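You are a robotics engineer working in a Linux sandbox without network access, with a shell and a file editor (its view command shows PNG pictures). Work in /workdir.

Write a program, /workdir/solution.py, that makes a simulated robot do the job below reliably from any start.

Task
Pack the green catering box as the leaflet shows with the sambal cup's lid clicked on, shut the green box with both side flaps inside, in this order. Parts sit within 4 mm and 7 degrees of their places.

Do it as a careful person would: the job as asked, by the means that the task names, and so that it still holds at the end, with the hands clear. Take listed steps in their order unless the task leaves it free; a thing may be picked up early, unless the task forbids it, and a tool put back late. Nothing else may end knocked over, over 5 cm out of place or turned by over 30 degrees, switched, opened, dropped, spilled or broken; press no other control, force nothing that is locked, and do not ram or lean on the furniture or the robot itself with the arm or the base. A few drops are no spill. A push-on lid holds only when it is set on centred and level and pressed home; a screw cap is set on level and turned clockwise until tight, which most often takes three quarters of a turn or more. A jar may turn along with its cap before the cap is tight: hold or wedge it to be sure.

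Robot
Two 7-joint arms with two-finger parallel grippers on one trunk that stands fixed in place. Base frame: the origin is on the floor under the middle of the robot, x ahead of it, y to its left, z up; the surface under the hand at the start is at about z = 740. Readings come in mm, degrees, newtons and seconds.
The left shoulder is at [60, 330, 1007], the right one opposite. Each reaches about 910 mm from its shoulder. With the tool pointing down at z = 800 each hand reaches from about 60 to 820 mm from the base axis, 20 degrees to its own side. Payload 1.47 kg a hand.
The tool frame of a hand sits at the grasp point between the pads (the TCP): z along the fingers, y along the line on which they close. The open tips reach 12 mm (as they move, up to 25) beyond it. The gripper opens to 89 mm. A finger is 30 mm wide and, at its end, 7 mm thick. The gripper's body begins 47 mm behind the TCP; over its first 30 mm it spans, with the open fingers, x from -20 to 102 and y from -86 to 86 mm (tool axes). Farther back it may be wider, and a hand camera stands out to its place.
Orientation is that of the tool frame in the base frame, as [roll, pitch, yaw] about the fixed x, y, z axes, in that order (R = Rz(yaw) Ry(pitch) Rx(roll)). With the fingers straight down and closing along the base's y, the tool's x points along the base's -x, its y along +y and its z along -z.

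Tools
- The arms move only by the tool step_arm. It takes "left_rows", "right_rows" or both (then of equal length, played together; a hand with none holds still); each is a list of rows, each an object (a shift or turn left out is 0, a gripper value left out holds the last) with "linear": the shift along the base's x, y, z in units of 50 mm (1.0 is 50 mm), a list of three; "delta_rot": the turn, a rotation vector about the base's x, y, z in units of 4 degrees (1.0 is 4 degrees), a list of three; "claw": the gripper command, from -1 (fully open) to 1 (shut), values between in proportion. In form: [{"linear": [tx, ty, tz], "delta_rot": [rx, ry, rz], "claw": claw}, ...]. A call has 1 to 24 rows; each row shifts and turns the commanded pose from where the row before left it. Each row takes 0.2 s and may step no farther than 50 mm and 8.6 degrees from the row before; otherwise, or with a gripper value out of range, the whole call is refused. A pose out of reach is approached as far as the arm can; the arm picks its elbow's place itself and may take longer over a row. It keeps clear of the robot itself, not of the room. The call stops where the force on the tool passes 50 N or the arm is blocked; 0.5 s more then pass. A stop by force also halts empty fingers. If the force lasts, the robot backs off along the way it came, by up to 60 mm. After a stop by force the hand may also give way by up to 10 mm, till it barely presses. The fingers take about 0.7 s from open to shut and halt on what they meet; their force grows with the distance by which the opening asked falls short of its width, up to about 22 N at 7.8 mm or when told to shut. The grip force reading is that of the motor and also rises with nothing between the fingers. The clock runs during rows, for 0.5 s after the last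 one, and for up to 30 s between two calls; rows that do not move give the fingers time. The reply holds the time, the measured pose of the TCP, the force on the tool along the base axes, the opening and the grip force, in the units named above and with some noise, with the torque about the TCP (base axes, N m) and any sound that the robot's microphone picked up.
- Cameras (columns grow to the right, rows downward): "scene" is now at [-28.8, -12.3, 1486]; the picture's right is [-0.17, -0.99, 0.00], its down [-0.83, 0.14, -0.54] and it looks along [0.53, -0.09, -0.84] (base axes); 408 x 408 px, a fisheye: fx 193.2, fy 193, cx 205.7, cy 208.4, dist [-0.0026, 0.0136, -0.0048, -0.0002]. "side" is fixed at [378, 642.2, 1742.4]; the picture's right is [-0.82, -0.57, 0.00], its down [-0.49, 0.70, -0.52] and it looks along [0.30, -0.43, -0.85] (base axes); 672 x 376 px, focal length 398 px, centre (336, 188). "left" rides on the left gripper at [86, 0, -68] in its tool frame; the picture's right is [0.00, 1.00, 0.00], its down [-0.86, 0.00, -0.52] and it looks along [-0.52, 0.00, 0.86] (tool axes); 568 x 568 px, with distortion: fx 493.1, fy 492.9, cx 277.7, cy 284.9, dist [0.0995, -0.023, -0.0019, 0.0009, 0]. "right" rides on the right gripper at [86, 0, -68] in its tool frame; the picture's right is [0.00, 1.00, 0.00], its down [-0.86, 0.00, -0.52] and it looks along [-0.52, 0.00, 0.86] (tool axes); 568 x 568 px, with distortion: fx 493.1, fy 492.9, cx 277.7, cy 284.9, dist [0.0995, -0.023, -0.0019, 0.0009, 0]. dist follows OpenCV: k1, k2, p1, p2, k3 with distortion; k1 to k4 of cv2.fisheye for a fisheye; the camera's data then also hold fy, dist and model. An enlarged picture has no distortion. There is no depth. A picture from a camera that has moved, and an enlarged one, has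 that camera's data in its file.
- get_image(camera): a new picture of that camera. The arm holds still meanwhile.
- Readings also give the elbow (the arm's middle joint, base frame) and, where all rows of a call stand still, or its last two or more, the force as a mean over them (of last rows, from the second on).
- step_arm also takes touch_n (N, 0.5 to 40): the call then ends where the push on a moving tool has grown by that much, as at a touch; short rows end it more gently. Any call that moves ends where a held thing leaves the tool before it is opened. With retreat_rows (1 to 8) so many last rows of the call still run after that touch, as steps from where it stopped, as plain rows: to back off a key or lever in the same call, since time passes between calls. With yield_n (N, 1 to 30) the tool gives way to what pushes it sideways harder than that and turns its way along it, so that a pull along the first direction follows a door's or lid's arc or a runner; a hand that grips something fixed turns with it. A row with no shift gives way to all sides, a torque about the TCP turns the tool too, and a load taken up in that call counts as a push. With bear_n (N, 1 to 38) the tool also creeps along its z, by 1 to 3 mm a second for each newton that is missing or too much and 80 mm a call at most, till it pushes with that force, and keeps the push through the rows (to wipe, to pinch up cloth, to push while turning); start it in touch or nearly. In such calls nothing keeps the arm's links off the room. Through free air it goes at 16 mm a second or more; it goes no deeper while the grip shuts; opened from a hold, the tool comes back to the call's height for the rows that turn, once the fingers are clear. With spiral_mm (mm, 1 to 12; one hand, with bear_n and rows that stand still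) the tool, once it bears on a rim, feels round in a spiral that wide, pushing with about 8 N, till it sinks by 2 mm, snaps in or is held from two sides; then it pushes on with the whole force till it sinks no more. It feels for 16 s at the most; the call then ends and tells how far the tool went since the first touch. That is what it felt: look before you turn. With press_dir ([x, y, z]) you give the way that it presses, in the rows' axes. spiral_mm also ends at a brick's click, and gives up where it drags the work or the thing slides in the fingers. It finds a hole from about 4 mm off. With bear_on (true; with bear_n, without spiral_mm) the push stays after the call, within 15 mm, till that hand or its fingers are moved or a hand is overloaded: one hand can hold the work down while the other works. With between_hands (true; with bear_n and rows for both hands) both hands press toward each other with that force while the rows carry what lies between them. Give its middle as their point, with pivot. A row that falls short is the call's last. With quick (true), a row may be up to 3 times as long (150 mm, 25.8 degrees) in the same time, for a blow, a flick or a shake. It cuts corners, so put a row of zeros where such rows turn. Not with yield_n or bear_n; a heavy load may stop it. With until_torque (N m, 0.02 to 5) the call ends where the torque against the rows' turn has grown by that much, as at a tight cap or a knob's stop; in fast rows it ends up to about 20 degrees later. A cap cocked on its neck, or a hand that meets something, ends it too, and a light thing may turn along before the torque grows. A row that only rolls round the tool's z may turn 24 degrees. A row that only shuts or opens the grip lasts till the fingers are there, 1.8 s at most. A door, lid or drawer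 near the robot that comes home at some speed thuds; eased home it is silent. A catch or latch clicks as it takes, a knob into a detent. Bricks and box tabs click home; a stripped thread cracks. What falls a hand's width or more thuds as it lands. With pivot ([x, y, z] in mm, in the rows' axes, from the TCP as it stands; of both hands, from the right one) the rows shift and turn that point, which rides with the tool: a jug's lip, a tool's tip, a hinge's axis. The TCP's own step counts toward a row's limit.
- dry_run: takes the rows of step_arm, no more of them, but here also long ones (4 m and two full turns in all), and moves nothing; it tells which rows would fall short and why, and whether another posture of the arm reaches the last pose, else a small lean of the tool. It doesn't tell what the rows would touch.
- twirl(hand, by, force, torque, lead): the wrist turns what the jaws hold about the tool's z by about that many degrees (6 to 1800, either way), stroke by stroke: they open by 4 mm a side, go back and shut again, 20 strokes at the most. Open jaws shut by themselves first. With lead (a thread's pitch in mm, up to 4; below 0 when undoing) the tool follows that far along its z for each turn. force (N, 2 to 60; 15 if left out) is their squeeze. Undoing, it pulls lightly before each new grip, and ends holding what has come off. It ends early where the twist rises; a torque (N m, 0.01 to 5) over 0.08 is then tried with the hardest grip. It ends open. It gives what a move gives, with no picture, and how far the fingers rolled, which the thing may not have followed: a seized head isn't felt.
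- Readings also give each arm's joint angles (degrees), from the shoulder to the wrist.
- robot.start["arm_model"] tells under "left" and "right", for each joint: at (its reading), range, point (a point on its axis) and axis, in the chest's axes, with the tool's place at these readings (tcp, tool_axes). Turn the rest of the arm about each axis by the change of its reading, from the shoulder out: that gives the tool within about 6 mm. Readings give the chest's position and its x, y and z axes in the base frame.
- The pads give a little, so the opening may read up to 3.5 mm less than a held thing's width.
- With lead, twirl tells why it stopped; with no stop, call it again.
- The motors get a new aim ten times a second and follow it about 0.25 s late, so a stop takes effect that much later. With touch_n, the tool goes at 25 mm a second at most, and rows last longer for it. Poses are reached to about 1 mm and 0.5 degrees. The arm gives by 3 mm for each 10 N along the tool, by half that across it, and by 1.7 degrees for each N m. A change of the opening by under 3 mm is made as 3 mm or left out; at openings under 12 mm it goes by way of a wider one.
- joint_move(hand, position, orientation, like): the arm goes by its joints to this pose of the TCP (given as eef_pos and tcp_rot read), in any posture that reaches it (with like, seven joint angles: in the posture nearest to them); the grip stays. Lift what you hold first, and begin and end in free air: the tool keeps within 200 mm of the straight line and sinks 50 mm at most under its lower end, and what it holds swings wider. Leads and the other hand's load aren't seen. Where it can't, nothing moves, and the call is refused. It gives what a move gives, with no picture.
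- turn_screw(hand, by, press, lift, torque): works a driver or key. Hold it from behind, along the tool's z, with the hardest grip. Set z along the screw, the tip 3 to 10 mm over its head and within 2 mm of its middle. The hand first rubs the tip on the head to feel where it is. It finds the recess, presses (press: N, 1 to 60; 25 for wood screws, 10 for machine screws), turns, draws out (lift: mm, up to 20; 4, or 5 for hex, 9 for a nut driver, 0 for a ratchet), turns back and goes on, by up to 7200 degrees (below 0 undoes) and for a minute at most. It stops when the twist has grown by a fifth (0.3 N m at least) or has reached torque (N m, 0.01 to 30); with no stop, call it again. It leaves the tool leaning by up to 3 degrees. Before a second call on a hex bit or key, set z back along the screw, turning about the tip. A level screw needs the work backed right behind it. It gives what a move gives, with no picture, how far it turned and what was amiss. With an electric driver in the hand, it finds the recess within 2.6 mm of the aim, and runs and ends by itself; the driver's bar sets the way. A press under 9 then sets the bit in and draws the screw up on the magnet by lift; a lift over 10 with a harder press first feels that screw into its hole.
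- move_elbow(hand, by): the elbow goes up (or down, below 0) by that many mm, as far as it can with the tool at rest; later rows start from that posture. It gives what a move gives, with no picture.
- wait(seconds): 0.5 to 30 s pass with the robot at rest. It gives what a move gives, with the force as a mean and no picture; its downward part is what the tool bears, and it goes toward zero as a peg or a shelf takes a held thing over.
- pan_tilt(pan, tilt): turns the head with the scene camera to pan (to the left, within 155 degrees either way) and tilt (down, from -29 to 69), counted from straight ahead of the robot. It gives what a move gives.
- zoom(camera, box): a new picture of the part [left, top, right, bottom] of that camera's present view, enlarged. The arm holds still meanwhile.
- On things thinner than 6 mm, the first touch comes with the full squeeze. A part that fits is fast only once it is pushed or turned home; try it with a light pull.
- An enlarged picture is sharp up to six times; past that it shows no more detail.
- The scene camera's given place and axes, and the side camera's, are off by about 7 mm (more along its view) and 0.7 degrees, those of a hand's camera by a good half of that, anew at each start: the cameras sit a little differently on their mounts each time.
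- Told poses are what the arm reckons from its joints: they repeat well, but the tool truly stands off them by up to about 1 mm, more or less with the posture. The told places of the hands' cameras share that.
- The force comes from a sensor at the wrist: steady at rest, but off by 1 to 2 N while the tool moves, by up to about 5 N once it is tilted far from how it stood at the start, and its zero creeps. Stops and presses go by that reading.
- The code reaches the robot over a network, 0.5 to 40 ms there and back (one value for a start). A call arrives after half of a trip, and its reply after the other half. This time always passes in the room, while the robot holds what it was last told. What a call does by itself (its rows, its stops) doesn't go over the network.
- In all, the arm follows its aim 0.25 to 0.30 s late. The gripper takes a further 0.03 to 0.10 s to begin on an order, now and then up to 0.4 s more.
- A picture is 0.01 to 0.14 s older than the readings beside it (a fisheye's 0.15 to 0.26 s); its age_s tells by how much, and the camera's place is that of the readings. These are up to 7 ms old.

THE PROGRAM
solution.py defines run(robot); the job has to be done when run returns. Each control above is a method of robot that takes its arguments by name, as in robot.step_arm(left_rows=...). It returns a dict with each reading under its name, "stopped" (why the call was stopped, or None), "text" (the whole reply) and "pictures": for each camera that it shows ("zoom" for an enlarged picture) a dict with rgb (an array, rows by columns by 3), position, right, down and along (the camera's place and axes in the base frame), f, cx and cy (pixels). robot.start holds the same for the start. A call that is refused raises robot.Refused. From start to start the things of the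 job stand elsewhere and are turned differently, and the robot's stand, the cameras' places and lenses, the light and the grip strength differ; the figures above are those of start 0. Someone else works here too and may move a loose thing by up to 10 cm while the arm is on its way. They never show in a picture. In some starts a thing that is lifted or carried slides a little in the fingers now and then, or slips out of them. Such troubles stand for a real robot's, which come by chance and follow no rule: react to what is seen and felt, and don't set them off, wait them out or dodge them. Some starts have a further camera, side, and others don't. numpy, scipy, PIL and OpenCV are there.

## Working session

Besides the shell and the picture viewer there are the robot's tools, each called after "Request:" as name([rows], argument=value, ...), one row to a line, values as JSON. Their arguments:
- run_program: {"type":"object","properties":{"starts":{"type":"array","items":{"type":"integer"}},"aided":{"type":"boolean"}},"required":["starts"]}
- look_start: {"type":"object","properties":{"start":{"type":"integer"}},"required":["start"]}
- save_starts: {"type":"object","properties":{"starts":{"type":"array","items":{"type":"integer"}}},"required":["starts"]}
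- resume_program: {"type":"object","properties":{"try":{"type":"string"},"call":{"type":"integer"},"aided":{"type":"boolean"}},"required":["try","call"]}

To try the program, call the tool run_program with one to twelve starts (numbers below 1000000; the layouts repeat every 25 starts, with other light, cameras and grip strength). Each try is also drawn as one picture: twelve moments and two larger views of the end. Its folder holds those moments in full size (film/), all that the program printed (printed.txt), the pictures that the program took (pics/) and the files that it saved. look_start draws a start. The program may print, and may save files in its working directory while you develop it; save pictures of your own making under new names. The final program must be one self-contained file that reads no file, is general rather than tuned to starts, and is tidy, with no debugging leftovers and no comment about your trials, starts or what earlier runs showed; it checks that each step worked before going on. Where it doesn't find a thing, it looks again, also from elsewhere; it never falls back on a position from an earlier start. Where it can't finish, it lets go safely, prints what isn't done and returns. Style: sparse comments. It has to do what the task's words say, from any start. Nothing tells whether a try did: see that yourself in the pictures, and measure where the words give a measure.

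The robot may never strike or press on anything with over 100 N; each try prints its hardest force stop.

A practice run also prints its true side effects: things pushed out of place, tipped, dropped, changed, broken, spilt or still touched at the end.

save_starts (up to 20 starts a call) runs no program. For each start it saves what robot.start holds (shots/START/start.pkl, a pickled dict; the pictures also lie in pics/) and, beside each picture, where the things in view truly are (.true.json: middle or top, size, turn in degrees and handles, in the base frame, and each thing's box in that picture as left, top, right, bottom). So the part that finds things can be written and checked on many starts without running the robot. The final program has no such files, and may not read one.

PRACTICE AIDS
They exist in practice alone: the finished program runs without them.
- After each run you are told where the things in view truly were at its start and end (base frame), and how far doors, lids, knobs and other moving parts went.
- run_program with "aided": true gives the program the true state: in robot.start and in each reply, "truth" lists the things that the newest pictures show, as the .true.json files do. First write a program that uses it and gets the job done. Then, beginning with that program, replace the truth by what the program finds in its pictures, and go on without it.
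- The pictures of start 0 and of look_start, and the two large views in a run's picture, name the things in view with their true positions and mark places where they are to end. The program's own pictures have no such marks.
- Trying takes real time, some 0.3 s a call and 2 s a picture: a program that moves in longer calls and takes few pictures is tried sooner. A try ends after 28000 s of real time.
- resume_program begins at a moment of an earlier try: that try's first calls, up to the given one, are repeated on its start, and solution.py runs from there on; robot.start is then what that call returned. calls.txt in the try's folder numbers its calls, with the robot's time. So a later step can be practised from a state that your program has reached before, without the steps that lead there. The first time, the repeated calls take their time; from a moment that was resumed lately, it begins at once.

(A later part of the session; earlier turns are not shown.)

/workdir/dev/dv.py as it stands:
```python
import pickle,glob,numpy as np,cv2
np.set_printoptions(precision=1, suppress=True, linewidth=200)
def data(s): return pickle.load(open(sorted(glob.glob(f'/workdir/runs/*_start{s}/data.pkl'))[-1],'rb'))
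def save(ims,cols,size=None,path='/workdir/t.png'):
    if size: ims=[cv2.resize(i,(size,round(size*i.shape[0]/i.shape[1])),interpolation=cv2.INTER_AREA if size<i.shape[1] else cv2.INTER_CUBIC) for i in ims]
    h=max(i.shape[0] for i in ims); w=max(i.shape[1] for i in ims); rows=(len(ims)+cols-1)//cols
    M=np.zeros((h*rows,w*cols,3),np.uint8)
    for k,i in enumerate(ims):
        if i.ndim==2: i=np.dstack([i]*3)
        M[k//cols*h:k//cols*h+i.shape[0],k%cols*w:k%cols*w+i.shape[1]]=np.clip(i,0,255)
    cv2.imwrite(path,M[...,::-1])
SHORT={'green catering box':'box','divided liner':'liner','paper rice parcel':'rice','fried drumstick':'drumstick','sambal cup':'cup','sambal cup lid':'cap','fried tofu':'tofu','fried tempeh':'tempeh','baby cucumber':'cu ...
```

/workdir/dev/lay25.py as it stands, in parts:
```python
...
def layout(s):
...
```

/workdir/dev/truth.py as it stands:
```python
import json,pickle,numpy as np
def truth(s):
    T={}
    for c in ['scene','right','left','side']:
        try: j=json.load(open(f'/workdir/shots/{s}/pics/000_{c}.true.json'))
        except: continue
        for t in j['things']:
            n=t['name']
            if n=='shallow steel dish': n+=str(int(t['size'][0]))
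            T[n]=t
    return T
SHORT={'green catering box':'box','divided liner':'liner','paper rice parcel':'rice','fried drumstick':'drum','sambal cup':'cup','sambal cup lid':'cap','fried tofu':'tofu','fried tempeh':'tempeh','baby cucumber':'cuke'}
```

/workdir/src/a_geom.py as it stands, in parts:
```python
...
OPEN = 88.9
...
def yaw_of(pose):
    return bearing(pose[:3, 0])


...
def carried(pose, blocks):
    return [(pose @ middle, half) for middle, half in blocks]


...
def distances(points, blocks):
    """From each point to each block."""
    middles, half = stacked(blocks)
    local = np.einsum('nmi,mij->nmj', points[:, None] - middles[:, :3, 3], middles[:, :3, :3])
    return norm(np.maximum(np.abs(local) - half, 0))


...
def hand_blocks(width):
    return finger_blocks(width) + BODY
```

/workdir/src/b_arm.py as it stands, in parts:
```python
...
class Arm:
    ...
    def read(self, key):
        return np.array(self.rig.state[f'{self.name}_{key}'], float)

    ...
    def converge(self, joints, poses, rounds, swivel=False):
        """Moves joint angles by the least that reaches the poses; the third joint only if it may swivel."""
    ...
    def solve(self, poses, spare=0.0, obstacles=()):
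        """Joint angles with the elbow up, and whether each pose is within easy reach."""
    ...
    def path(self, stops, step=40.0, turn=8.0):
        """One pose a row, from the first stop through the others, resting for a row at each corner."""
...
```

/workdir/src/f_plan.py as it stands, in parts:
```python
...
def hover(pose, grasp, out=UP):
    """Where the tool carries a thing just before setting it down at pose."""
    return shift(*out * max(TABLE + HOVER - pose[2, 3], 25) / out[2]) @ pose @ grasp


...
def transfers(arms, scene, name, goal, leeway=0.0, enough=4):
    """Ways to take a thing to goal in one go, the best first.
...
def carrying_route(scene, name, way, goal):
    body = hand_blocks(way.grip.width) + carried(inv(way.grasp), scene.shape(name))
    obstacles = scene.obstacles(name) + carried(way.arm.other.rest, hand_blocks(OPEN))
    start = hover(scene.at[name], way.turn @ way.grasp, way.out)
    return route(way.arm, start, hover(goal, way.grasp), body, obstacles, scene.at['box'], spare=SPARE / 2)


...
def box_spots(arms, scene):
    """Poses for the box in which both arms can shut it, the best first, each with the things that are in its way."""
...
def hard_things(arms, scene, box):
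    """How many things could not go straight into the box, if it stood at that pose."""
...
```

```bash
cd /workdir && cat src/f_plan.py
```

```text
# ---------------------------------------------------------------- planning

SPARE = 4.0
UP = np.array([0, 0, 1.0])


def raised(pose, height):
    return shift(z=height) @ pose


def hover(pose, grasp, out=UP):
    """Where the tool carries a thing just before setting it down at pose."""
    return shift(*out * max(TABLE + HOVER - pose[2, 3], 25) / out[2]) @ pose @ grasp


def route(arm, start, goal, body, obstacles, box=None, margin=10.0, spare=0.0):
    """Stops on a low, free way for the blocks that ride on the tool: straight, or round an end of the box."""
    def gap(pose):
        return clearance(carried(pose, body), obstacles, margin)

    def free(pose):
        return gap(pose) >= min(margin, first + 0.1 * apart(pose, start), last + 0.1 * apart(pose, goal))

    def passable(a, b):
        poses = arm.path([a, b], 20, 8)[:0:-1]
        return (all(free(poses[k]) for k in np.argsort(np.arange(len(poses)) % 5, kind='stable'))
                and arm.solve(poses, spare, obstacles)[1].all())

    first, last, detours, known = gap(start) - 2, max(gap(goal), 0) - 2, [], {}
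    if box is not None:
        sideways = [*apply(inv(box), [start[:3, 3], goal[:3, 3]])[:, 1], -30, 190]
        detours = [apply(box, [(x, y, 0) for y in ys])[:, :2] for x in (-320, -250, -190, 190, 250, 320)
                   for count in (1, 2) for ys in itertools.permutations(sideways, count)]
    ways = [(0, None, np.zeros((0, 2)), ())]
    low, high = sorted((start[2, 3], goal[2, 3]))
    for height in {high, *(TABLE + h for h in (135, 180, 240, 300) if TABLE + h > low)}:
        climb = 8 * (high - low + abs(height - high))
        ways.append((climb + apart(start, goal), height, np.zeros((0, 2)), ()))
        for points, shares in itertools.product(detours, ((0.4, 0.8), (0, 1), (0, 0), (1, 1))):
            length = norm(np.diff([start[:2, 3], *points, goal[:2, 3]], axis=0)).sum()
            ways.append((climb + length + 40 * len(points), height, points, shares[:len(points)]))
    for _, height, points, shares in sorted(ways, key=lambda way: way[0]):
        stops = [goal]
        if height:
            up, over = (raised(pose, height - pose[2, 3]) for pose in (start, goal))
            between = arm.glide(up, over, (0, *shares, 1))
            between[1:-1, :2, 3] = points
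            stops = [q for p, q in zip([start, *between], [*between, goal]) if np.abs(p - q).max() > 0.01] or stops
        legs = {np.round(leg, 2).tobytes(): leg for leg in zip([start] + stops, stops)}
        for key in reversed(legs) if all(known.get(key, True) for key in legs) else ():
            known[key] = known.get(key) or passable(*legs[key])
            if not known[key]:
                break
        if all(map(known.get, legs)):
            return stops
    return None


def can_swing(arm, goal, obstacles, margin=25.0):
    """Whether the empty hand stays in free air if the joints turn straight to their angles at goal."""
    poses, points, _ = arm.forward(np.linspace(arm.read('joint angles'), arm.solve(goal)[0][0], 25))
    room, way = arm.leeway(poses, points, obstacles), poses[:, :3, 3]
    direct = norm(way - np.linspace(way[0], way[-1], len(way))).max() < 170 and way[:, 2].min() > way[[0, -1], 2].min() - 35
    return direct and room.min() >= min(room[0], 0) - 1 and all(
        clearance(carried(pose, hand_blocks(arm.width)), obstacles, margin) >= margin for pose in poses[::-1])


def room_for_hand(pose, width, obstacles, out=UP):
    """The least gap that the hand leaves on its way down to pose."""
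    return clearance(carried(pose, hand_blocks(width)), obstacles, 10, out * HOVER / out[2])


def shunned(scene, poses):
    """A cost for the tool's poses that have been tried in vain."""
    return sum(40 * ((norm((poses - pose)[..., :3, 3]) < 12) & (norm((poses - pose)[..., :3, 1:3]).sum(-1) < 0.3))
               for pose in scene.failed)


def strain(arm, poses, obstacles):
    """How awkward it is for an arm to come down to each pose; infinite where it cannot."""
    flat = poses.reshape(-1, 4, 4)
    joints, free = arm.solve(np.vstack([flat, raised(flat, HOVER)]), SPARE, [b for b in obstacles if b[0][2, 3] > TABLE + 70])
    cost = np.maximum(np.abs(joints[:, 6]) - 60, 0) / 6 + np.maximum(55 - joints[:, 3], 0)
    cost += np.maximum(30 - joints[:, 5], 0) + np.maximum(-arm.side * np.tile(flat[:, 1, 3], 2), 0) / 10
    return np.where(free, cost, np.inf).reshape(2, *poses.shape[:-2]).max(0)


Transfer = collections.namedtuple('Transfer', 'cost arm turn grasp grip out')


def transfers(arms, scene, name, goal, leeway=0.0, enough=4):
    """Ways to take a thing to goal in one go, the best first.

    The tool takes it at scene.at[name] @ turn @ grasp and leaves it at goal @ drop @ grasp."""
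    grip, (poses, dislike) = GRIP[name], grasps(name)
    picks, places = scene.at[name] @ alike(name)[:, None] @ poses, goal @ grip.drop @ poses
    here = there = scene.obstacles(name)
    opening = grip.release + 3 if scene.inside(name) else grip.approach
    if name == 'box':
        here, there = here + carried(scene.at[name], lid_blocks(scene)), there + carried(goal, lid_blocks(scene))
    if name not in FOODS:
        here = here + scene.dishes
    options = []
    for arm in arms:
        other = carried(arm.other.rest, hand_blocks(OPEN))
        cost = dislike + strain(arm, places, there)
        for k in np.nonzero(np.isfinite(cost))[0]:
            gap = room_for_hand(places[k], grip.release, there + other)
            cost[k] += np.inf if gap < -2 - leeway else 5 * max(3 - gap, 0)
        useful = np.nonzero(np.isfinite(cost))[0]
        if len(useful):
            total = cost[useful] + strain(arm, picks[:, useful], here) + shunned(scene, picks[:, useful])
            options += [(total[t, k], arm, t, useful[k], other) for t, k in zip(*np.nonzero(np.isfinite(total)))]
    found = []
    for cost, arm, t, k, other in sorted(options, key=lambda option: option[0]):
        if sum(way.cost <= cost for way in found) >= enough:
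            break
        gap = room_for_hand(picks[t, k], opening, here + other)
        if gap > -leeway:
            found.append(Transfer(cost + 4 * max(8 - gap, 0), arm, alike(name)[t], poses[k], grip._replace(approach=opening), UP))
    return sorted(found, key=lambda way: way.cost)


def can_pick(arms, scene, name):
    """Whether a thing can be gripped in one of the usual ways."""
    picks, obstacles = (scene.at[name] @ alike(name)[:, None] @ grasps(name)[0]).reshape(-1, 4, 4), scene.obstacles(name)
    opening = GRIP[name].release + 3 if scene.inside(name) else GRIP[name].approach
    reached = np.isfinite([strain(arm, picks, obstacles) for arm in arms]).any(0)
    return any(room_for_hand(pick, opening, obstacles + scene.dishes * (name not in FOODS)) > 0 for pick in picks[reached])


def carrying_route(scene, name, way, goal):
    body = hand_blocks(way.grip.width) + carried(inv(way.grasp), scene.shape(name))
    obstacles = scene.obstacles(name) + carried(way.arm.other.rest, hand_blocks(OPEN))
    start = hover(scene.at[name], way.turn @ way.grasp, way.out)
    return route(way.arm, start, hover(goal, way.grasp), body, obstacles, scene.at['box'], spare=SPARE / 2)


def best_transfer(arms, scene, name, goal, leeway=0.0):
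    """The best transfer for which there is a free way, if any; one that keeps low is preferred."""
    found = []
    for way in transfers(arms, scene, name, goal, leeway)[:6]:
        if found and way.cost > min(found)[0]:
            break
        stops = carrying_route(scene, name, way, goal)
        if stops:
            found.append((way.cost + max(stop[2, 3] for stop in stops) - hover(goal, way.grasp)[2, 3], len(found), way))
    return min(found)[2] if found else None


def odd_grasps(name, pose):
    """Ways to grip a thing across any of its sides, however it lies: (dislike, the tool's pose, grip)."""
    points, usual = np.vstack(FORMS[name]), grasps(name)[0][0, :3, 1]
    centre = apply(pose, (-20, 0, 14.3)) if name == 'drumstick' else middle(name, pose)
    height = centre[2] - apply(pose, points)[:, 2].min()
    sides = [(rz if name in ROUND else rx)(angle)[:3, 1] for angle in range(0, 180, 15)]
    if name not in (*ROUND, 'drumstick'):
        sides = np.eye(3)
    for side, sign in itertools.product(sides, (1, -1)):
        across, wider = sign * pose[:3, :3] @ side, np.ptp(points @ side) - np.ptp(points @ usual)
        grip = Grip(*np.minimum(np.array(GRIP[name][:4]) + wider, OPEN), np.eye(4))
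        roll = np.degrees(np.arcsin(np.clip(across[2], -1, 1)))
        if grip.width < 78 and abs(roll) < 40:
            for lean, depth in itertools.product((-38, -30, -20, 0, 20, 32, 44, 53, 62), {min(height - 2, d) for d in (2, 7, 14)}):
                tool = pinch(centre, bearing(across) - 90, lean, grip.width, depth, roll)
                yield abs(lean) / 3 + abs(roll) + 2 * (min(height - 2, 10) - min(depth, 10)), tool, grip


@functools.cache
def attitudes():
    ways = np.array(list(itertools.product(range(-58, 65, 2), range(-35, 36, 5))))
    return np.array([rx(roll) @ downward(0, lean) for lean, roll in ways]), np.abs(ways) @ (0.3, 1)


def footing(name, grasp, grip, rest):
    """The cost of letting a thing go so that it comes to lie as rest says, and its pose then, above the origin."""
    (turns, dislike), unit_block = attitudes(), corners((-1, 1), (-1, 1), (-1, 1))
    hand = np.vstack([apply(pose, unit_block * half) for width in (grip.width, grip.release) for pose, half in hand_blocks(width)])
    ups, thing = turns[:, 2, :3], apply(inv(grasp), np.vstack(FORMS[name]))
    tilt = np.degrees(np.arccos(np.clip(ups @ (grasp if name in ROUND else rest @ grasp)[2, :3], -1, 1)))
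    tilt = np.abs(tilt - tilt_of(rest) * (name in ROUND)) / (STEADY[name] if tilt_of(rest) < 1 else 8)
    fall = np.maximum((thing @ ups.T).min(0) - (hand @ ups.T).min(0) + 3, 0)
    cost = np.where((tilt < 1) & (fall < (30 if name == 'cap' else 9)), 60 * tilt ** 2 + 1.5 * fall + dislike, np.inf)
    pose = turns[cost.argmin()] @ inv(grasp)
    return cost.min(), laid(name, shift(*-middle(name, pose)) @ pose, TABLE + fall[cost.argmin()])


def odd_transfers(arms, scene, name, rest):
    """Ways to take up a thing that lies awkwardly, the best first, each with the pose for letting it go."""
    pose, found = scene.at[name], []
    ways = [(dislike, tool, grip, *footing(name, inv(pose) @ tool, grip, rest)) for dislike, tool, grip in odd_grasps(name, pose)]
    ways = [(dislike + cost, tool, grip, release) for dislike, tool, grip, cost, release in ways if np.isfinite(cost)]
    for arm in arms if ways else ():
        tools = np.array([way[1] for way in ways])
        obstacles = scene.obstacles(name) + carried(arm.other.rest, hand_blocks(OPEN))
        for (cost, tool, grip, release), more in zip(ways, strain(arm, tools, obstacles) + shunned(scene, tools)):
            for out, opening in itertools.product((UP, -tool[:3, 2]), (grip.approach, grip.release + 4)) if np.isfinite(more) else ():
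                gap, above = room_for_hand(tool, opening, obstacles, out), hover(pose, inv(pose) @ tool, out)
                if gap > 0.5 and room_for_hand(above, opening, obstacles) > min(gap + 2, 5) and arm.solve(above, SPARE, obstacles)[1][0]:
                    more += 3 * (8 - min(gap, 8)) + grip.approach - opening + 30 * (room_for_hand(tool, opening, scene.dishes, out) < 0)
                    found.append((Transfer(cost + more, arm, np.eye(4), inv(pose) @ tool, grip._replace(approach=opening), out), release))
                    break
    return sorted(found, key=lambda pair: pair[0].cost)


def landings(scene, name, way, release):
    """Free places at which the tool can let go of a thing, the best first."""
    obstacles = scene.obstacles(name) + scene.dishes + carried(way.arm.other.rest, hand_blocks(OPEN))
    places = [spot[:2, 3] for spot in side_spots(scene, name) if abs(yaw_of(spot)) < 1]
    poses = np.array([shift(*place) @ rz(yaw) @ release for place in places for yaw in range(0, 360, 30)])
    costs = strain(way.arm, poses @ way.grasp, obstacles) + np.arange(len(poses)) // 12 * 2
    for k in np.argsort(costs)[:60]:
        if np.isfinite(costs[k]) and room_for_hand(poses[k] @ way.grasp, way.grip.approach, obstacles) > 1:
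            yield poses[k]


def rescue_plan(arms, scene, name, detour=True):
    """A transfer and a spot by which a thing gets upright onto the free table, or else lies better for that."""
    sides = [rest for lying in LYING.get(name, []) if tilt_of(lying) < 100 for rest in (lying, inv(lying))]
    for rest in [np.eye(4)] + sides * detour:
        for way, release in odd_transfers(arms, scene, name, rest)[:6]:
            for spot in itertools.islice(landings(scene, name, way, release), 6):
                if carrying_route(scene, name, way, spot) and (
                        tilt_of(rest) < 1 or rescue_plan(arms, scene.after(name, laid(name, spot, TABLE)), name, False)):
                    return way, spot
    return None


def finger_rest(arms, scene, name):
    """The best arm, and its pose, for laying the shut fingers on top of a thing in the box."""
    base = shift(*scene.at[name][:2, 3], scene.target(name)[2, 3]) @ rz(yaw_of(scene.at['liner']))
    top = (-17, 0, 30) if name == 'drumstick' else (0, 0, SIZE[name][2] - 0.5)
    ways = [(heading, roll) for heading in (0, 180) for roll in (0, 10 if heading == 0 else -10)]
    poses = np.array([base @ pinch(top, heading, 0, 0, roll=roll) for heading, roll in ways])
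    others = scene.obstacles(name)
    cost = [2 * abs(roll) + 10 * max(3 - room_for_hand(pose, 0, others), 0) for pose, (_, roll) in zip(poses, ways)]
    costs = np.array([cost + strain(arm, poses, others) for arm in arms])
    best, k = np.unravel_index(costs.argmin(), costs.shape)
    return (arms[best], poses[k]) if costs.min() < 100 else None


def lid_blocks(scene):
    return [scene.shape('box')[k] for k in (1, 4, 5, 8, 9)]


def can_shut(arms, box, lid):
    stages = [(lid, 0, 3.5, 55), (lid, 0), (lid, FOLDED, 3.5, 20), (85, FOLDED), (85, FOLDED, 14, 85)]
    return all(arm.solve([box @ fork(-arm.side, *stage) for stage in stages], SPARE)[1].all()
               and arm.solve(box @ fork(-arm.side, HALF_SHUT, FOLDED, 14, 80))[0][0, 3] < 167 for arm in arms)


def box_room(pose, lid):
    back = apply(lid_frame(lid), (0, -LID[1], 0))[1] + 5
    return [block((-108, 108), (-72, 72), (0, 57), pose), block((-150, 150), (72, back), (0, 195), pose)]


def box_spots(arms, scene):
    """Poses for the box in which both arms can shut it, the best first, each with the things that are in its way."""
    loose = {name: carried(scene.at[name], solid(name)) for name in ('liner', 'cup', 'cap') if not scene.inside(name)}
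    others, spots = scene.blocks('box', *loose, *scene.contents()) + scene.dishes, []
    grid = itertools.product(range(370, 540, 32), range(-140, 141, 35), range(-120, -59, 15))
    for pose in [scene.at['box']] + [shift(x, y, TABLE) @ rz(yaw) for x, y, yaw in grid]:
        x, y, turn = pose[0, 3], pose[1, 3], abs(wrap(yaw_of(pose) + 90))
        room = box_room(pose, scene.hinges[0])
        gaps = {name: clearance(room, blocks, 55) for name, blocks in loose.items()}
        in_way = [name for name in gaps if gaps[name] < 15]
        gap = min([clearance(room, others, 55)] + [gaps[name] for name in gaps if name not in in_way])
        if gap > 8 and turn < 35:
            cost = turn + 0.3 * abs(y) + 0.2 * abs(x - 450) + max(400 - x, 0) - gap + 80 * len(in_way)
            spots.append((cost - 25 * (pose is scene.at['box']), pose, in_way))
    return (spot[1:] for spot in sorted(spots, key=lambda spot: spot[0]) if can_shut(arms, spot[1], scene.hinges[0]))


def side_spots(scene, name, reserved=()):
    """Free places on the table to set a thing down and take it anew, the nearest first."""
    others, spots = scene.blocks(name) + scene.dishes + list(reserved), []
    for x, y, yaw in itertools.product(range(360, 730, 60), range(-420, 421, 60), range(0, 360, 45)):
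        pose = shift(x, y, TABLE) @ rz(yaw)
        gap = clearance(carried(pose, solid(name)[:1]), others, 60)
        if gap > 25:
            spots.append((norm(pose[:2, 3] - scene.at[name][:2, 3]) - 4 * gap + abs(wrap(yaw - yaw_of(scene.at[name]))), pose))
    return [pose for _, pose in sorted(spots, key=lambda spot: spot[0])]


def hard_things(arms, scene, box):
    """How many things could not go straight into the box, if it stood at that pose."""
    future, count = scene.after('box', box), 0
    for name in ORDER:
        goal = future.target(name)
        count += not transfers(arms, future, name, goal, enough=1)
        future.at[name] = goal
    return count
```

```bash
cd /workdir && cat src/c_things.py
```

```text
# ---------------------------------------------------------------- the things, each with its origin in the middle of its base

RIM = (105.5, 69.1, 56.7)
FOOT = (95, 62.8)
LID = (101.9, 139.5)
LID_AT_REST = 105.0
HALF_SHUT = 48.0
FOLDED = 98.0
SPRUNG = 52.0
FLAP = [(0, 22.5), (18, 20), (26, 12), (47.5, 15), (47.5, 73), (0, 136)]
DIVIDERS = [((-23.7, -58), (-23.7, 58)), ((-23.7, 8.2), (86, 8.2)), ((-86, -23.6), (-23.7, -23.6)),
            ((26.3, -58), (26.3, 8.2)), ((59, -58), (59, 8.2))]
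EDGES = [(-86.7, -58.8), (86.7, -58.8), (86.7, 58.8), (-86.7, 58.8)]
WALLS = [(a, b, 19.3) for a, b in DIVIDERS] + [(a, b, 25.5) for a, b in zip(EDGES, EDGES[1:] + EDGES[:1])]
SIZE = {'box': (211, 138, 57), 'liner': (176, 120, 26), 'rice': (54, 75, 40), 'drumstick': (98, 42, 32), 'cup': (40, 40, 30),
        'cap': (45, 45, 10), 'tofu': (27, 56, 29), 'tempeh': (21, 57, 32), 'cucumber': (55, 26, 25)}
PLACE = {'liner': ('box', (0, 0, 1)), 'rice': ('liner', (-55.8, 17.7, 3)), 'drumstick': ('liner', (30.9, 33.5, 3)),
         'cup': ('liner', (0.4, -24.5, 3)), 'cap': ('cup', (0, 0, 23)), 'tofu': ('liner', (42.4, -25, 3)),
         'tempeh': ('liner', (72.8, -25, 3)), 'cucumber': ('liner', (-55.6, -40.8, 3))}
ORDER = ('liner', 'drumstick', 'rice', 'cup', 'cap', 'tofu', 'tempeh', 'cucumber')
THINGS = ('box',) + ORDER
ROUND = ('cup', 'cap')
FOODS = ('rice', 'drumstick', 'tofu', 'tempeh', 'cucumber')
# How a thing may come to lie after a fall, and from what tilt it drops back onto its base.
LYING = {'rice': [ry(90)], 'drumstick': [rx(75), rx(-75)], 'cup': [ry(85), ry(180)], 'cap': [ry(180)], 'tofu': [ry(90)], 'tempeh': [ry(90)]}
STEADY = {'rice': 25, 'drumstick': 40, 'cup': 12, 'cap': 66, 'tofu': 18, 'tempeh': 10, 'cucumber': 30}


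def middle(name, pose):
    return apply(pose, (0, 0, SIZE[name][2] / 2))


def lid_frame(angle):
    """In the box's frame; the lid runs along -y from its hinge, and is shut at 0."""
    return shift(0, *RIM[1:]) @ rx(-angle)


def flap_frame(side, angle, fold):
    return lid_frame(angle) @ shift(side * LID[0]) @ ry(side * fold)


def box_blocks(angle, *folds):
    parts = [block((-FOOT[0], FOOT[0]), (-FOOT[1], FOOT[1]), (0, 1)),
             block((-LID[0], LID[0]), (-LID[1] - 3, 0), (-0.5, 4), lid_frame(angle))]
    for side, fold in zip((-1, 1), folds):
        flap = flap_frame(side, angle, fold)
        parts += [block((-1, 0), (-66, 66), (0, 58), rz(90 - 90 * side) @ shift(FOOT[0]) @ ry(10.9)),
                  block((-1, 0), (-101, 101), (0, 57.4), rz(90 * side) @ shift(FOOT[1]) @ ry(7)),
                  block((0, side * 47.5), (-78, -13), (-0.5, 3), flap),
                  block((0, side * 24), (-115, -78), (-0.5, 3), flap)]
    return parts


def solid(name):
    x, y, z = np.array(SIZE[name]) / (2, 2, 1)
    if name == 'liner':
        return [block((-x, x), (-y, y), (0, 3))] + [
            block((min(a[0], b[0]) - 1, max(a[0], b[0]) + 1), (min(a[1], b[1]) - 1, max(a[1], b[1]) + 1), (0, top))
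            for a, b, top in WALLS]
    if name in ROUND:
        return [block((-0.96 * x, 0.96 * x), (-0.4 * x, 0.4 * x), (0, z), rz(a)) for a in (0, 45, 90, 135)]
    if name == 'drumstick':
        return [block((-x + 3, 2), (-y + 2, y - 2), (0, z - 3)), block((2, x), (-11, 11), (3, z - 6))]
    return [block((-x + 1, x - 1), (-y + 1, y - 1), (0, z - 2))]


def alike(name):
    """The turns about the vertical that leave a thing looking the same."""
    step = 30 if name in ROUND else 360 if name in ('box', 'liner', 'drumstick') else 180
    return np.array([rz(angle) for angle in range(0, 360, step)])


class Scene:
    """Where the things are believed to be, and the angles of the box's lid and flaps."""

    def __init__(self):
        self.at, self.trodden, self.dishes, self.failed, self.fallen = {}, [], [], [], set()
        self.hinges, self.clicked = np.array([LID_AT_REST, 0, 0]), False

    def after(self, name, pose):
        """The scene as it would be with a thing at another pose."""
        then = copy.deepcopy(self)
        then.move(name, pose)
        return then

    def shape(self, name):
        return box_blocks(*self.hinges) if name == 'box' else solid(name)

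    def blocks(self, *without):
        return [b for name, pose in self.at.items() if name not in without for b in carried(pose, self.shape(name))]

    def obstacles(self, *without):
        """The things, the table, the trunk, and what lies behind the things, where the leaflet and the bottle stand."""
        room = [block((0, 1200), (-900, 900), (TABLE - 50, TABLE)), block((-200, 150), (-200, 200), (0, 1600))]
        for y in range(-600, 601, 200):
            back = max([780] + [spot[0] + 50 for spot in self.trodden if abs(spot[1] - y) < 220])
            room.append(block((0, 200), (-100, 100), (0, 310), shift(back, y, TABLE) @ ry(30)))
        return self.blocks(*without) + room

    def inside(self, name):
        if name == 'box' or not {'box', name} <= self.at.keys():
            return False
        return (np.abs(middle(name, inv(self.at['box']) @ self.at[name])[:2]) < RIM[:2]).all()

    def stands(self, name):
        return tilt_of(self.at[name]) < 1 and self.at[name][2, 3] < TABLE + (30 if name == 'cap' else 6)

    def contents(self):
        return [name for name in ORDER if self.inside(name)]

    def move(self, name, pose):
        if name == 'box':
            self.at.update({rider: pose @ inv(self.at[name]) @ self.at[rider] for rider in self.contents()})
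        if name == 'cap' and self.clicked:
            self.at['cup'] = pose @ inv(shift(*PLACE['cap'][1]))
        self.at[name] = pose
        self.trodden.append(pose[:2, 3])

    def target(self, name):
        parent, spot = PLACE[name]
        base = self.target('cup') if name == 'cap' and self.clicked else self.at[parent]
        return shift(*base[:3, 3]) @ rz(yaw_of(self.at['box' if parent == 'box' else 'liner'])) @ shift(*spot)

    def error(self, name):
        """How far a thing is from its place, in mm and in degrees."""
        pose, target = self.at[name], self.target(name)
        turn = tilt_of(pose) if name in ROUND else norm(turn_between(pose @ alike(name), target)).min()
        return np.array([norm(middle(name, pose) - middle(name, target)), turn])

    def remedy(self, name):
        """The shift and the turn that bring a thing to its place, counted half from the liner and half from the box."""
        pose, ideal = self.at[name], self.after('liner', self.target('liner'))
        turns = turn_between(pose @ alike(name), self.target(name))[:, 2]
        return ((self.target(name) + ideal.target(name)) / 2 - pose)[:2, 3], min(turns, key=abs) * (name in FOODS)

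    def floors(self, name, point):
        """The heights of what may lie under a thing at that point."""
        if name != 'liner' and self.after(name, shift(*point)).inside(name):
            return [TABLE + (4 if self.inside('liner') else 1)]
        away = min((norm((dish[:3, 3] - point)[:2]) for dish, _ in self.dishes), default=0 if name in FOODS else np.inf)
        return [floor for floor, likely in ((TABLE, away > 40), (TABLE + 4, away < 100)) if likely]

    @property
    def capped(self):
        return self.clicked or self.inside('cap') and self.error('cap')[0] < 5

    def packed(self, name):
        return self.inside(name) and (self.error(name) < (10, 12)).all() and (name != 'cap' or self.clicked)


# ---------------------------------------------------------------- how each thing is held

def pinch(point, heading, lean, width, depth=0.0, roll=0.0):
    """The tool's pose when the pads' lowest corner reaches depth past point."""
    corner = np.interp(abs(lean), [0, 20], [15.5, 5])
    ahead = np.sign(lean) * (15.5 * np.cos(np.radians(lean)) - corner)
    above = 15.5 * abs(np.sin(np.radians(lean))) - depth
    return shift(*point) @ rz(heading) @ rx(roll) @ shift(ahead, 0, above) @ downward(0, lean) @ shift(z=-tip(width))


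Grip = collections.namedtuple('Grip', 'width approach squeeze release drop')
GRIP = {'box': Grip(0.4, 24, 0, 14, shift(0, 0, 0.5)),
        'liner': Grip(2, 18, 0, 12, shift(0, 0, 0.5)),
        'rice': Grip(52, 72, 50, 57, shift(0, 1, 8)),
        'drumstick': Grip(39, 60, 36.5, 43, shift(1, -2, 14) @ rz(-2)),
        'cup': Grip(39.6, 60, 36, 45, shift(-0.8, 0, 0.5)),
        'cap': Grip(44.6, 62, 37, 49, shift(0, 0, 0.5)),
        'tofu': Grip(23.5, 44, 25.8, 28, shift(0, 0, 10)),
        'tempeh': Grip(20, 40, 17.5, 23.5, shift(0, 0, 10)),
        'cucumber': Grip(24.8, 44, 22.5, 28, shift(0, 1.5, 14))}
LEANS = (0, 12, 20, 26, 32, 38, -12, -20)
HOVER = 72.0


@functools.cache
def grasps(name):
    """Ways to hold a thing, as the tool's poses in the thing's frame, and how much each is disliked."""
    if name == 'box':
        ways = [((s * 101.5, -10, 35), h, 0, 11 * s * np.sign(h)) for s in (1, -1) for h in (-90, 90)]
        ways += [((x, -66.5, 35), h, 0, 7 if h == 0 else -7) for x in (0, -45, 45) for h in (0, 180)]
    elif name == 'liner':
        ways = [((0, 8.2, 8), h, 0, 0) for h in (0, 180)]
        ways += [((x, y, 8), h, 0, 0) for x, y in ((-23.7, 31), (26.3, -22), (59, -22)) for h in (90, -90)]
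    elif name == 'drumstick':
        ways = [((-20, 0, 14.3), h, 5, 19 if h == 0 else -19) for h in (0, 180)]
    else:
        height = {'rice': 17, 'cup': 15, 'cap': 1.5, 'tofu': 14.5, 'tempeh': 19, 'cucumber': 11.5}[name]
        headings = range(0, 360, 30) if name in ROUND else (0, 180) if name == 'cucumber' else (90, -90)
        ways = [((0, 0, height), h, 0, 0) for h in headings]
    poses = [pinch(point, h, lean, GRIP[name].width, depth, roll) for point, h, depth, roll in ways for lean in LEANS]
    return np.array(poses), np.array([abs(lean) + 12 * (lean < 0) + 0.1 * norm(w[0][:2]) for w in ways for lean in LEANS])


def fork(side, angle, fold, width=3.5, back=0.0, aside=0.0):
    """The tool's pose, in the box's frame, when the fingers straddle a flap from above."""
    return (flap_frame(side, angle, fold) @ shift(30 * side, -74 - back, -aside) @ rx(-90) @ rz(90 + 90 * side)
            @ shift(z=-tip(width)))
```

```bash
cd /workdir && cat dev/env.py dev/lay25.py && cat > dev/q4.py <<'EOF'
exec(open('/workdir/dev/env.py').read()); exec(open('/workdir/dev/lay25.py').read())
for s in [int(a) for a in sys.argv[1:]]:
    rig,sc=layout(s); rig.wall=min(-500,*(p[1,3]-110 for p in sc.at.values()))
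    best=None
    for pose,inway in itertools.islice(box_spots(rig.arms,sc),5):
        w=[None] if pose is sc.at['box'] else transfers(rig.arms,sc,'box',pose)
        if not w: continue
        h=hard_things(rig.arms,sc,pose)
        if best is None or h<best[0]: best=(h,pose,w); IW=inway
        if h==0: break
    h,pose,ws=best
    print(s,'box at',sc.at['box'][:2,3].round(),round(yaw_of(sc.at['box'])),'->',pose[:2,3].round(),round(yaw_of(pose)),IW,len(ws))
    for way in ws[:4]:
        name='box'
        obstacles = sc.obstacles(name) + carried(way.arm.other.rest, hand_blocks(OPEN))
        start = hover(sc.at[name], way.turn @ way.grasp, way.out); goal=hover(pose,way.grasp)
        P=way.arm.path([start,goal],20,8)
        j,pts,err=way.arm.converge(way.arm.solve(P)[0],P,2)
        d=np.array([distances(sp,obstacles) for sp in np.linspace(pts[:,4],pts[:,3],6)[:3]])
        k=np.unravel_index(d.argmin(),d.shape)
        print('  ',way.arm.name,round(way.cost),'ok w/o',way.arm.solve(P,2)[1].all(),'with',way.arm.solve(P,2,obstacles)[1].all(),'min d',d.min().round(),k,len(obstacles),obstacles[k[2]][0][:3,3].round(), bool(carrying_route(sc,name,way,pose)))
EOF
export OMP_NUM_THREADS=1 OPENBLAS_NUM_THREADS=1; timeout 500 python3 dev/q4.py 0 2 4 7
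```

```text
import sys,time; sys.path.insert(0,'/workdir/dev')
from dv import *
import os
exec(''.join(open(f'/workdir/src/{n}').read() for n in sorted(os.listdir('/workdir/src')) if n.endswith('.py')))
np.set_printoptions(precision=1, suppress=True, linewidth=200)
STARTS=(0,1,2,4,5,8,10,14,15,17,18)
class FakeRobot:
    def __init__(s,start): s.start=start
def setup(k):
    d=data(k); rig=Rig(FakeRobot(d['start'])); views={}
    for s in d['shots']:
        arm=getattr(rig,s['hand']); rig.state[arm.name+'_grip_width']=s['width']
        v=views[SHORT.get(s['tag'],s['tag']),s['hand'][0]]=View(arm,s['pic']); v.near=[]
    T={SHORT[n]:shift(*t['centre'][:2],t['foot_top_z'][0])@rz(t['yaw']) for n,t in d['truth'].items() if n in SHORT}
    return rig,views,T
def balance(rig,V):
    for a in rig.arms:
        px=np.concatenate([v.raw[:350:4,::4].reshape(-1,3) for key,v in V.items() if v.arm is a and key[0].startswith('sur')])+1
        a.grey=(np.median(px/px[:,1:2],0)*np.median(px[:,1])).astype(np.float32)
def draw(v,parts,im=None,z=1,col=(255,0,255),cover=(),common=False):
    if im is None: im=cv2.resize(((np.asarray(v.picture['rgb'])/255.)**0.8*255).astype(np.uint8),None,fx=z,fy=z,interpolation=cv2.INTER_CUBIC)
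    a,b,s,n=v.outline(parts,4 if z==1 else 2,common=common); P=np.vstack(parts); P=P[a]+s*(P[b]-P[a]); uv=v.project(P)[~hidden(list(cover),P,v.camera[:3,3])]
    for u in ((uv+0.5)*z-0.5).round().astype(int):
        if 0<=u[0]<im.shape[1] and 0<=u[1]<im.shape[0]: im[u[1]:u[1]+1+(z>2),u[0]:u[0]+1+(z>2)]=col
    return im
def crop(v,P,half,im,z):
    u=(v.project(P)*z).astype(int); h=half*z; im=np.pad(im,((h,h),(h,h),(0,0))); u=np.clip(u,0,568*z-1); return im[u[1]:u[1]+2*h,u[0]:u[0]+2*h]
def calibrated(k):
    rig,V,T=setup(k); balance(rig,V); f=f'/workdir/data/cal{k}.npy'
    if os.path.exists(f): x=np.load(f)
    else:
        sc=Scene(); sc.at=T; ft=[]; terms=[]
        for key,v in V.items():
            i=0 if v.arm is rig.left else 6
            def cam(x,v=v,i=i): return nudged(v.tool@v.arm.told_mount,x[i:i+6])
            terms.append((v,'box',v.fingers(),lambda x,cam=cam:(cam(x),[apply(T['box']@shift(x[12],x[13],0)@rz(x[14]),p) for p in box_form(105+x[15],[0,0])])))
            terms.append((v,'liner',v.fingers()+sc.blocks('liner'),lambda x,cam=cam:(cam(x),[apply(T['liner']@shift(x[16],x[17],0)@rz(x[18]),FORMS['liner'][0])])))
            if key[0].startswith('sur'): ft.append((v,'fingers',carried(v.tool,[finger_blocks(v.width)[i] for i in (1,6)]),lambda x,v=v,cam=cam:(cam(x),[apply(v.tool,p) for p in pad_form(v.width)])))
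        x,q,n=adjust(ft,np.zeros(12),[3,3,5,.3,.3,.3]*2,[45,30,15,6,3,3])
        x,q,n=adjust(terms+ft,np.r_[x,np.zeros(7)],[5,5,8,1,1,1]*2+[3,3,1,2]+[3,3,1],[10,6,3,3]); np.save(f,x)
    rig.left.mount=nudged(rig.left.told_mount,x[:6]); rig.right.mount=nudged(rig.right.told_mount,x[6:12])
    return rig,V,T
SH={v:k for k,v in SHORT.items()}
def load(run,only=None):
    import glob,pickle
    d=pickle.load(open(glob.glob(f'/workdir/runs/*{run}/shots.pkl')[-1] if '_' in run else sorted(glob.glob(f'/workdir/runs/*_start{run}/shots.pkl'))[-1],'rb'))
    rig=Rig(FakeRobot(d['start'])); V=[]
    for s in d['shots']:
        if only is not None and len(V) not in only: V.append(None); continue
        arm=getattr(rig,s['hand']); rig.state[arm.name+'_grip_width']=s['width']; arm.load=s['load'] and Load(s['load'][0],s['load'][1],Scene().shape(s['load'][0]),None,None); s['pic']['rgb']=cv2.imdecode(s['pic']['rgb'],1)
        v=View(arm,s['pic']); v.near=s.get('near',[]); v.s=s; v.index=len(V); arm.mount=s['mount']; arm.grey=s['grey']; V.append(v)
        v.T={n:shift(*t['centre'][:2],t['foot_top_z'][0])@rz(t['yaw']) for n,t in s['truth'].items() if n in SH}
    return rig,V
def bright(v,z=1,g=0.6): return cv2.resize(((np.asarray(v.picture['rgb'])/255.)**g*255).astype(np.uint8),None,fx=z,fy=z,interpolation=cv2.INTER_CUBIC)
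def loadpics(run,state,names,width=88.9):
    import json,pickle,glob
    st=pickle.load(open(state,'rb')); rig=Rig(FakeRobot(st['start'])); V={}
    for a,(m,t,g) in zip(rig.arms,st['mounts']): a.mount,a.told_mount,a.grey=m,t,g
    for n in names:
        f=glob.glob(f'/workdir/runs/{run}/pics/{n:03d}_*.json')[0]; p=json.load(open(f)); p['rgb']=cv2.imread(f[:-4]+'png')[...,::-1]
        arm=getattr(rig,f.split('_')[-1][:-5]); rig.state[arm.name+'_grip_width']=width; V[n]=View(arm,p); V[n].near=[]; V[n].index=n
    return rig,V,st
import pickle
from truth import truth as _truth
def layout(s):
    T=_truth(s); at={SHORT[n]:shift(*t['centre'][:2],t['foot_top_z'][0])@rz(t['yaw']) for n,t in T.items() if n in SHORT}
    st=pickle.load(open(f'/workdir/shots/{s}/start.pkl','rb'))
    sc=Scene()
    for n,p in at.items(): sc.move(n,p)
    sc.dishes=[block((-72,72),(-72,72),(-4,8),at[n]) for n in FOODS if n in at]
    rig=Rig(FakeRobot(st)); rig.wall=min(-500,*(p[1,3]-110 for p in at.values()))
    return rig,sc
0 box at [452. 110.] -27 -> [402.   0.] -90 [] 4
   left 9 ok w/o True with False min d 42.0 (np.int64(2), np.int64(8), np.int64(25)) 48 [-25.   0. 800.] False
   left 12 ok w/o True with False min d 31.0 (np.int64(2), np.int64(8), np.int64(25)) 48 [-25.   0. 800.] False
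   left 13 ok w/o True with False min d 50.0 (np.int64(2), np.int64(8), np.int64(25)) 48 [-25.   0. 800.] False
   right 22 ok w/o True with False min d 42.0 (np.int64(2), np.int64(8), np.int64(25)) 48 [-25.   0. 800.] False
2 box at [413.  93.] 41 -> [370.   0.] -90 [] 4
   left 12 ok w/o True with False min d 20.0 (np.int64(2), np.int64(17), np.int64(25)) 48 [-25.   0. 800.] False
   left 15 ok w/o True with False min d 30.0 (np.int64(2), np.int64(17), np.int64(25)) 48 [-25.   0. 800.] False
   left 17 ok w/o True with False min d 9.0 (np.int64(2), np.int64(17), np.int64(25)) 48 [-25.   0. 800.] False
   right 29 ok w/o True with False min d 20.0 (np.int64(2), np.int64(17), np.int64(25)) 48 [-25.   0. 800.] False
4 box at [490. -71.] -44 -> [402.   0.] -90 [] 4
   left 21 ok w/o True with False min d 42.0 (np.int64(2), np.int64(9), np.int64(25)) 48 [-25.   0. 800.] False
   left 21 ok w/o True with False min d 31.0 (np.int64(2), np.int64(8), np.int64(25)) 48 [-25.   0. 800.] False
   right 23 ok w/o True with False min d 41.0 (np.int64(2), np.int64(9), np.int64(25)) 48 [-25.   0. 800.] False
   right 27 ok w/o True with False min d 31.0 (np.int64(2), np.int64(9), np.int64(25)) 48 [-25.   0. 800.] False
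7 box at [572.  22.] -91 -> [434.   0.] -90 [] 4
   left 8 ok w/o True with False min d 64.0 (np.int64(2), np.int64(7), np.int64(25)) 48 [-25.   0. 800.] False
   right 10 ok w/o True with False min d 64.0 (np.int64(2), np.int64(7), np.int64(25)) 48 [-25.   0. 800.] False
   right 12 ok w/o True with False min d 54.0 (np.int64(2), np.int64(7), np.int64(25)) 48 [-25.   0. 800.] False
   left 12 ok w/o True with False min d 54.0 (np.int64(2), np.int64(8), np.int64(25)) 48 [-25.   0. 800.] False
```

```bash
cd /workdir && cat dev/ed.py && grep -n "leeway(\|solve(.*obstacles\|TABLE + 70" src/*.py | cut -c1-190
```

```text
def sub(path,old,new):
    path='/workdir/'+path; s=open(path).read(); assert s.count(old)==1,(path,old,s.count(old)); open(path,'w').write(s.replace(old,new))
def between(path,a,b,new):
    path='/workdir/'+path; s=open(path).read(); i=s.index(a); j=s.index(b,i) if b else len(s); open(path,'w').write(s[:i]+new+s[j:])
src/b_arm.py:63:    def leeway(self, poses, points, obstacles):
src/b_arm.py:83:    def solve(self, poses, spare=0.0, obstacles=()):
src/b_arm.py:90:                     joints[:, 3] - 32, joints[:, 5] - 9, self.leeway(poses, points, obstacles) / 2 + 2]
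src/f_plan.py:29:                and arm.solve(poses, spare, obstacles)[1].all())
src/f_plan.py:64:    room, way = arm.leeway(poses, points, obstacles), poses[:, :3, 3]
src/f_plan.py:84:    joints, free = arm.solve(np.vstack([flat, raised(flat, HOVER)]), SPARE, [b for b in obstacles if b[0][2, 3] > TABLE + 70])
src/f_plan.py:201:                if gap > 0.5 and room_for_hand(above, opening, obstacles) > min(gap + 2, 5) and arm.solve(above, SPARE, obstacles)[1][0]:
src/g_job.py:125:        poses = [pose for pose in poses[arm.solve(poses, SPARE, obstacles)[1]] if clearance(carried(pose, hand_blocks(OPEN)), obstacles, 40) > 30]
```

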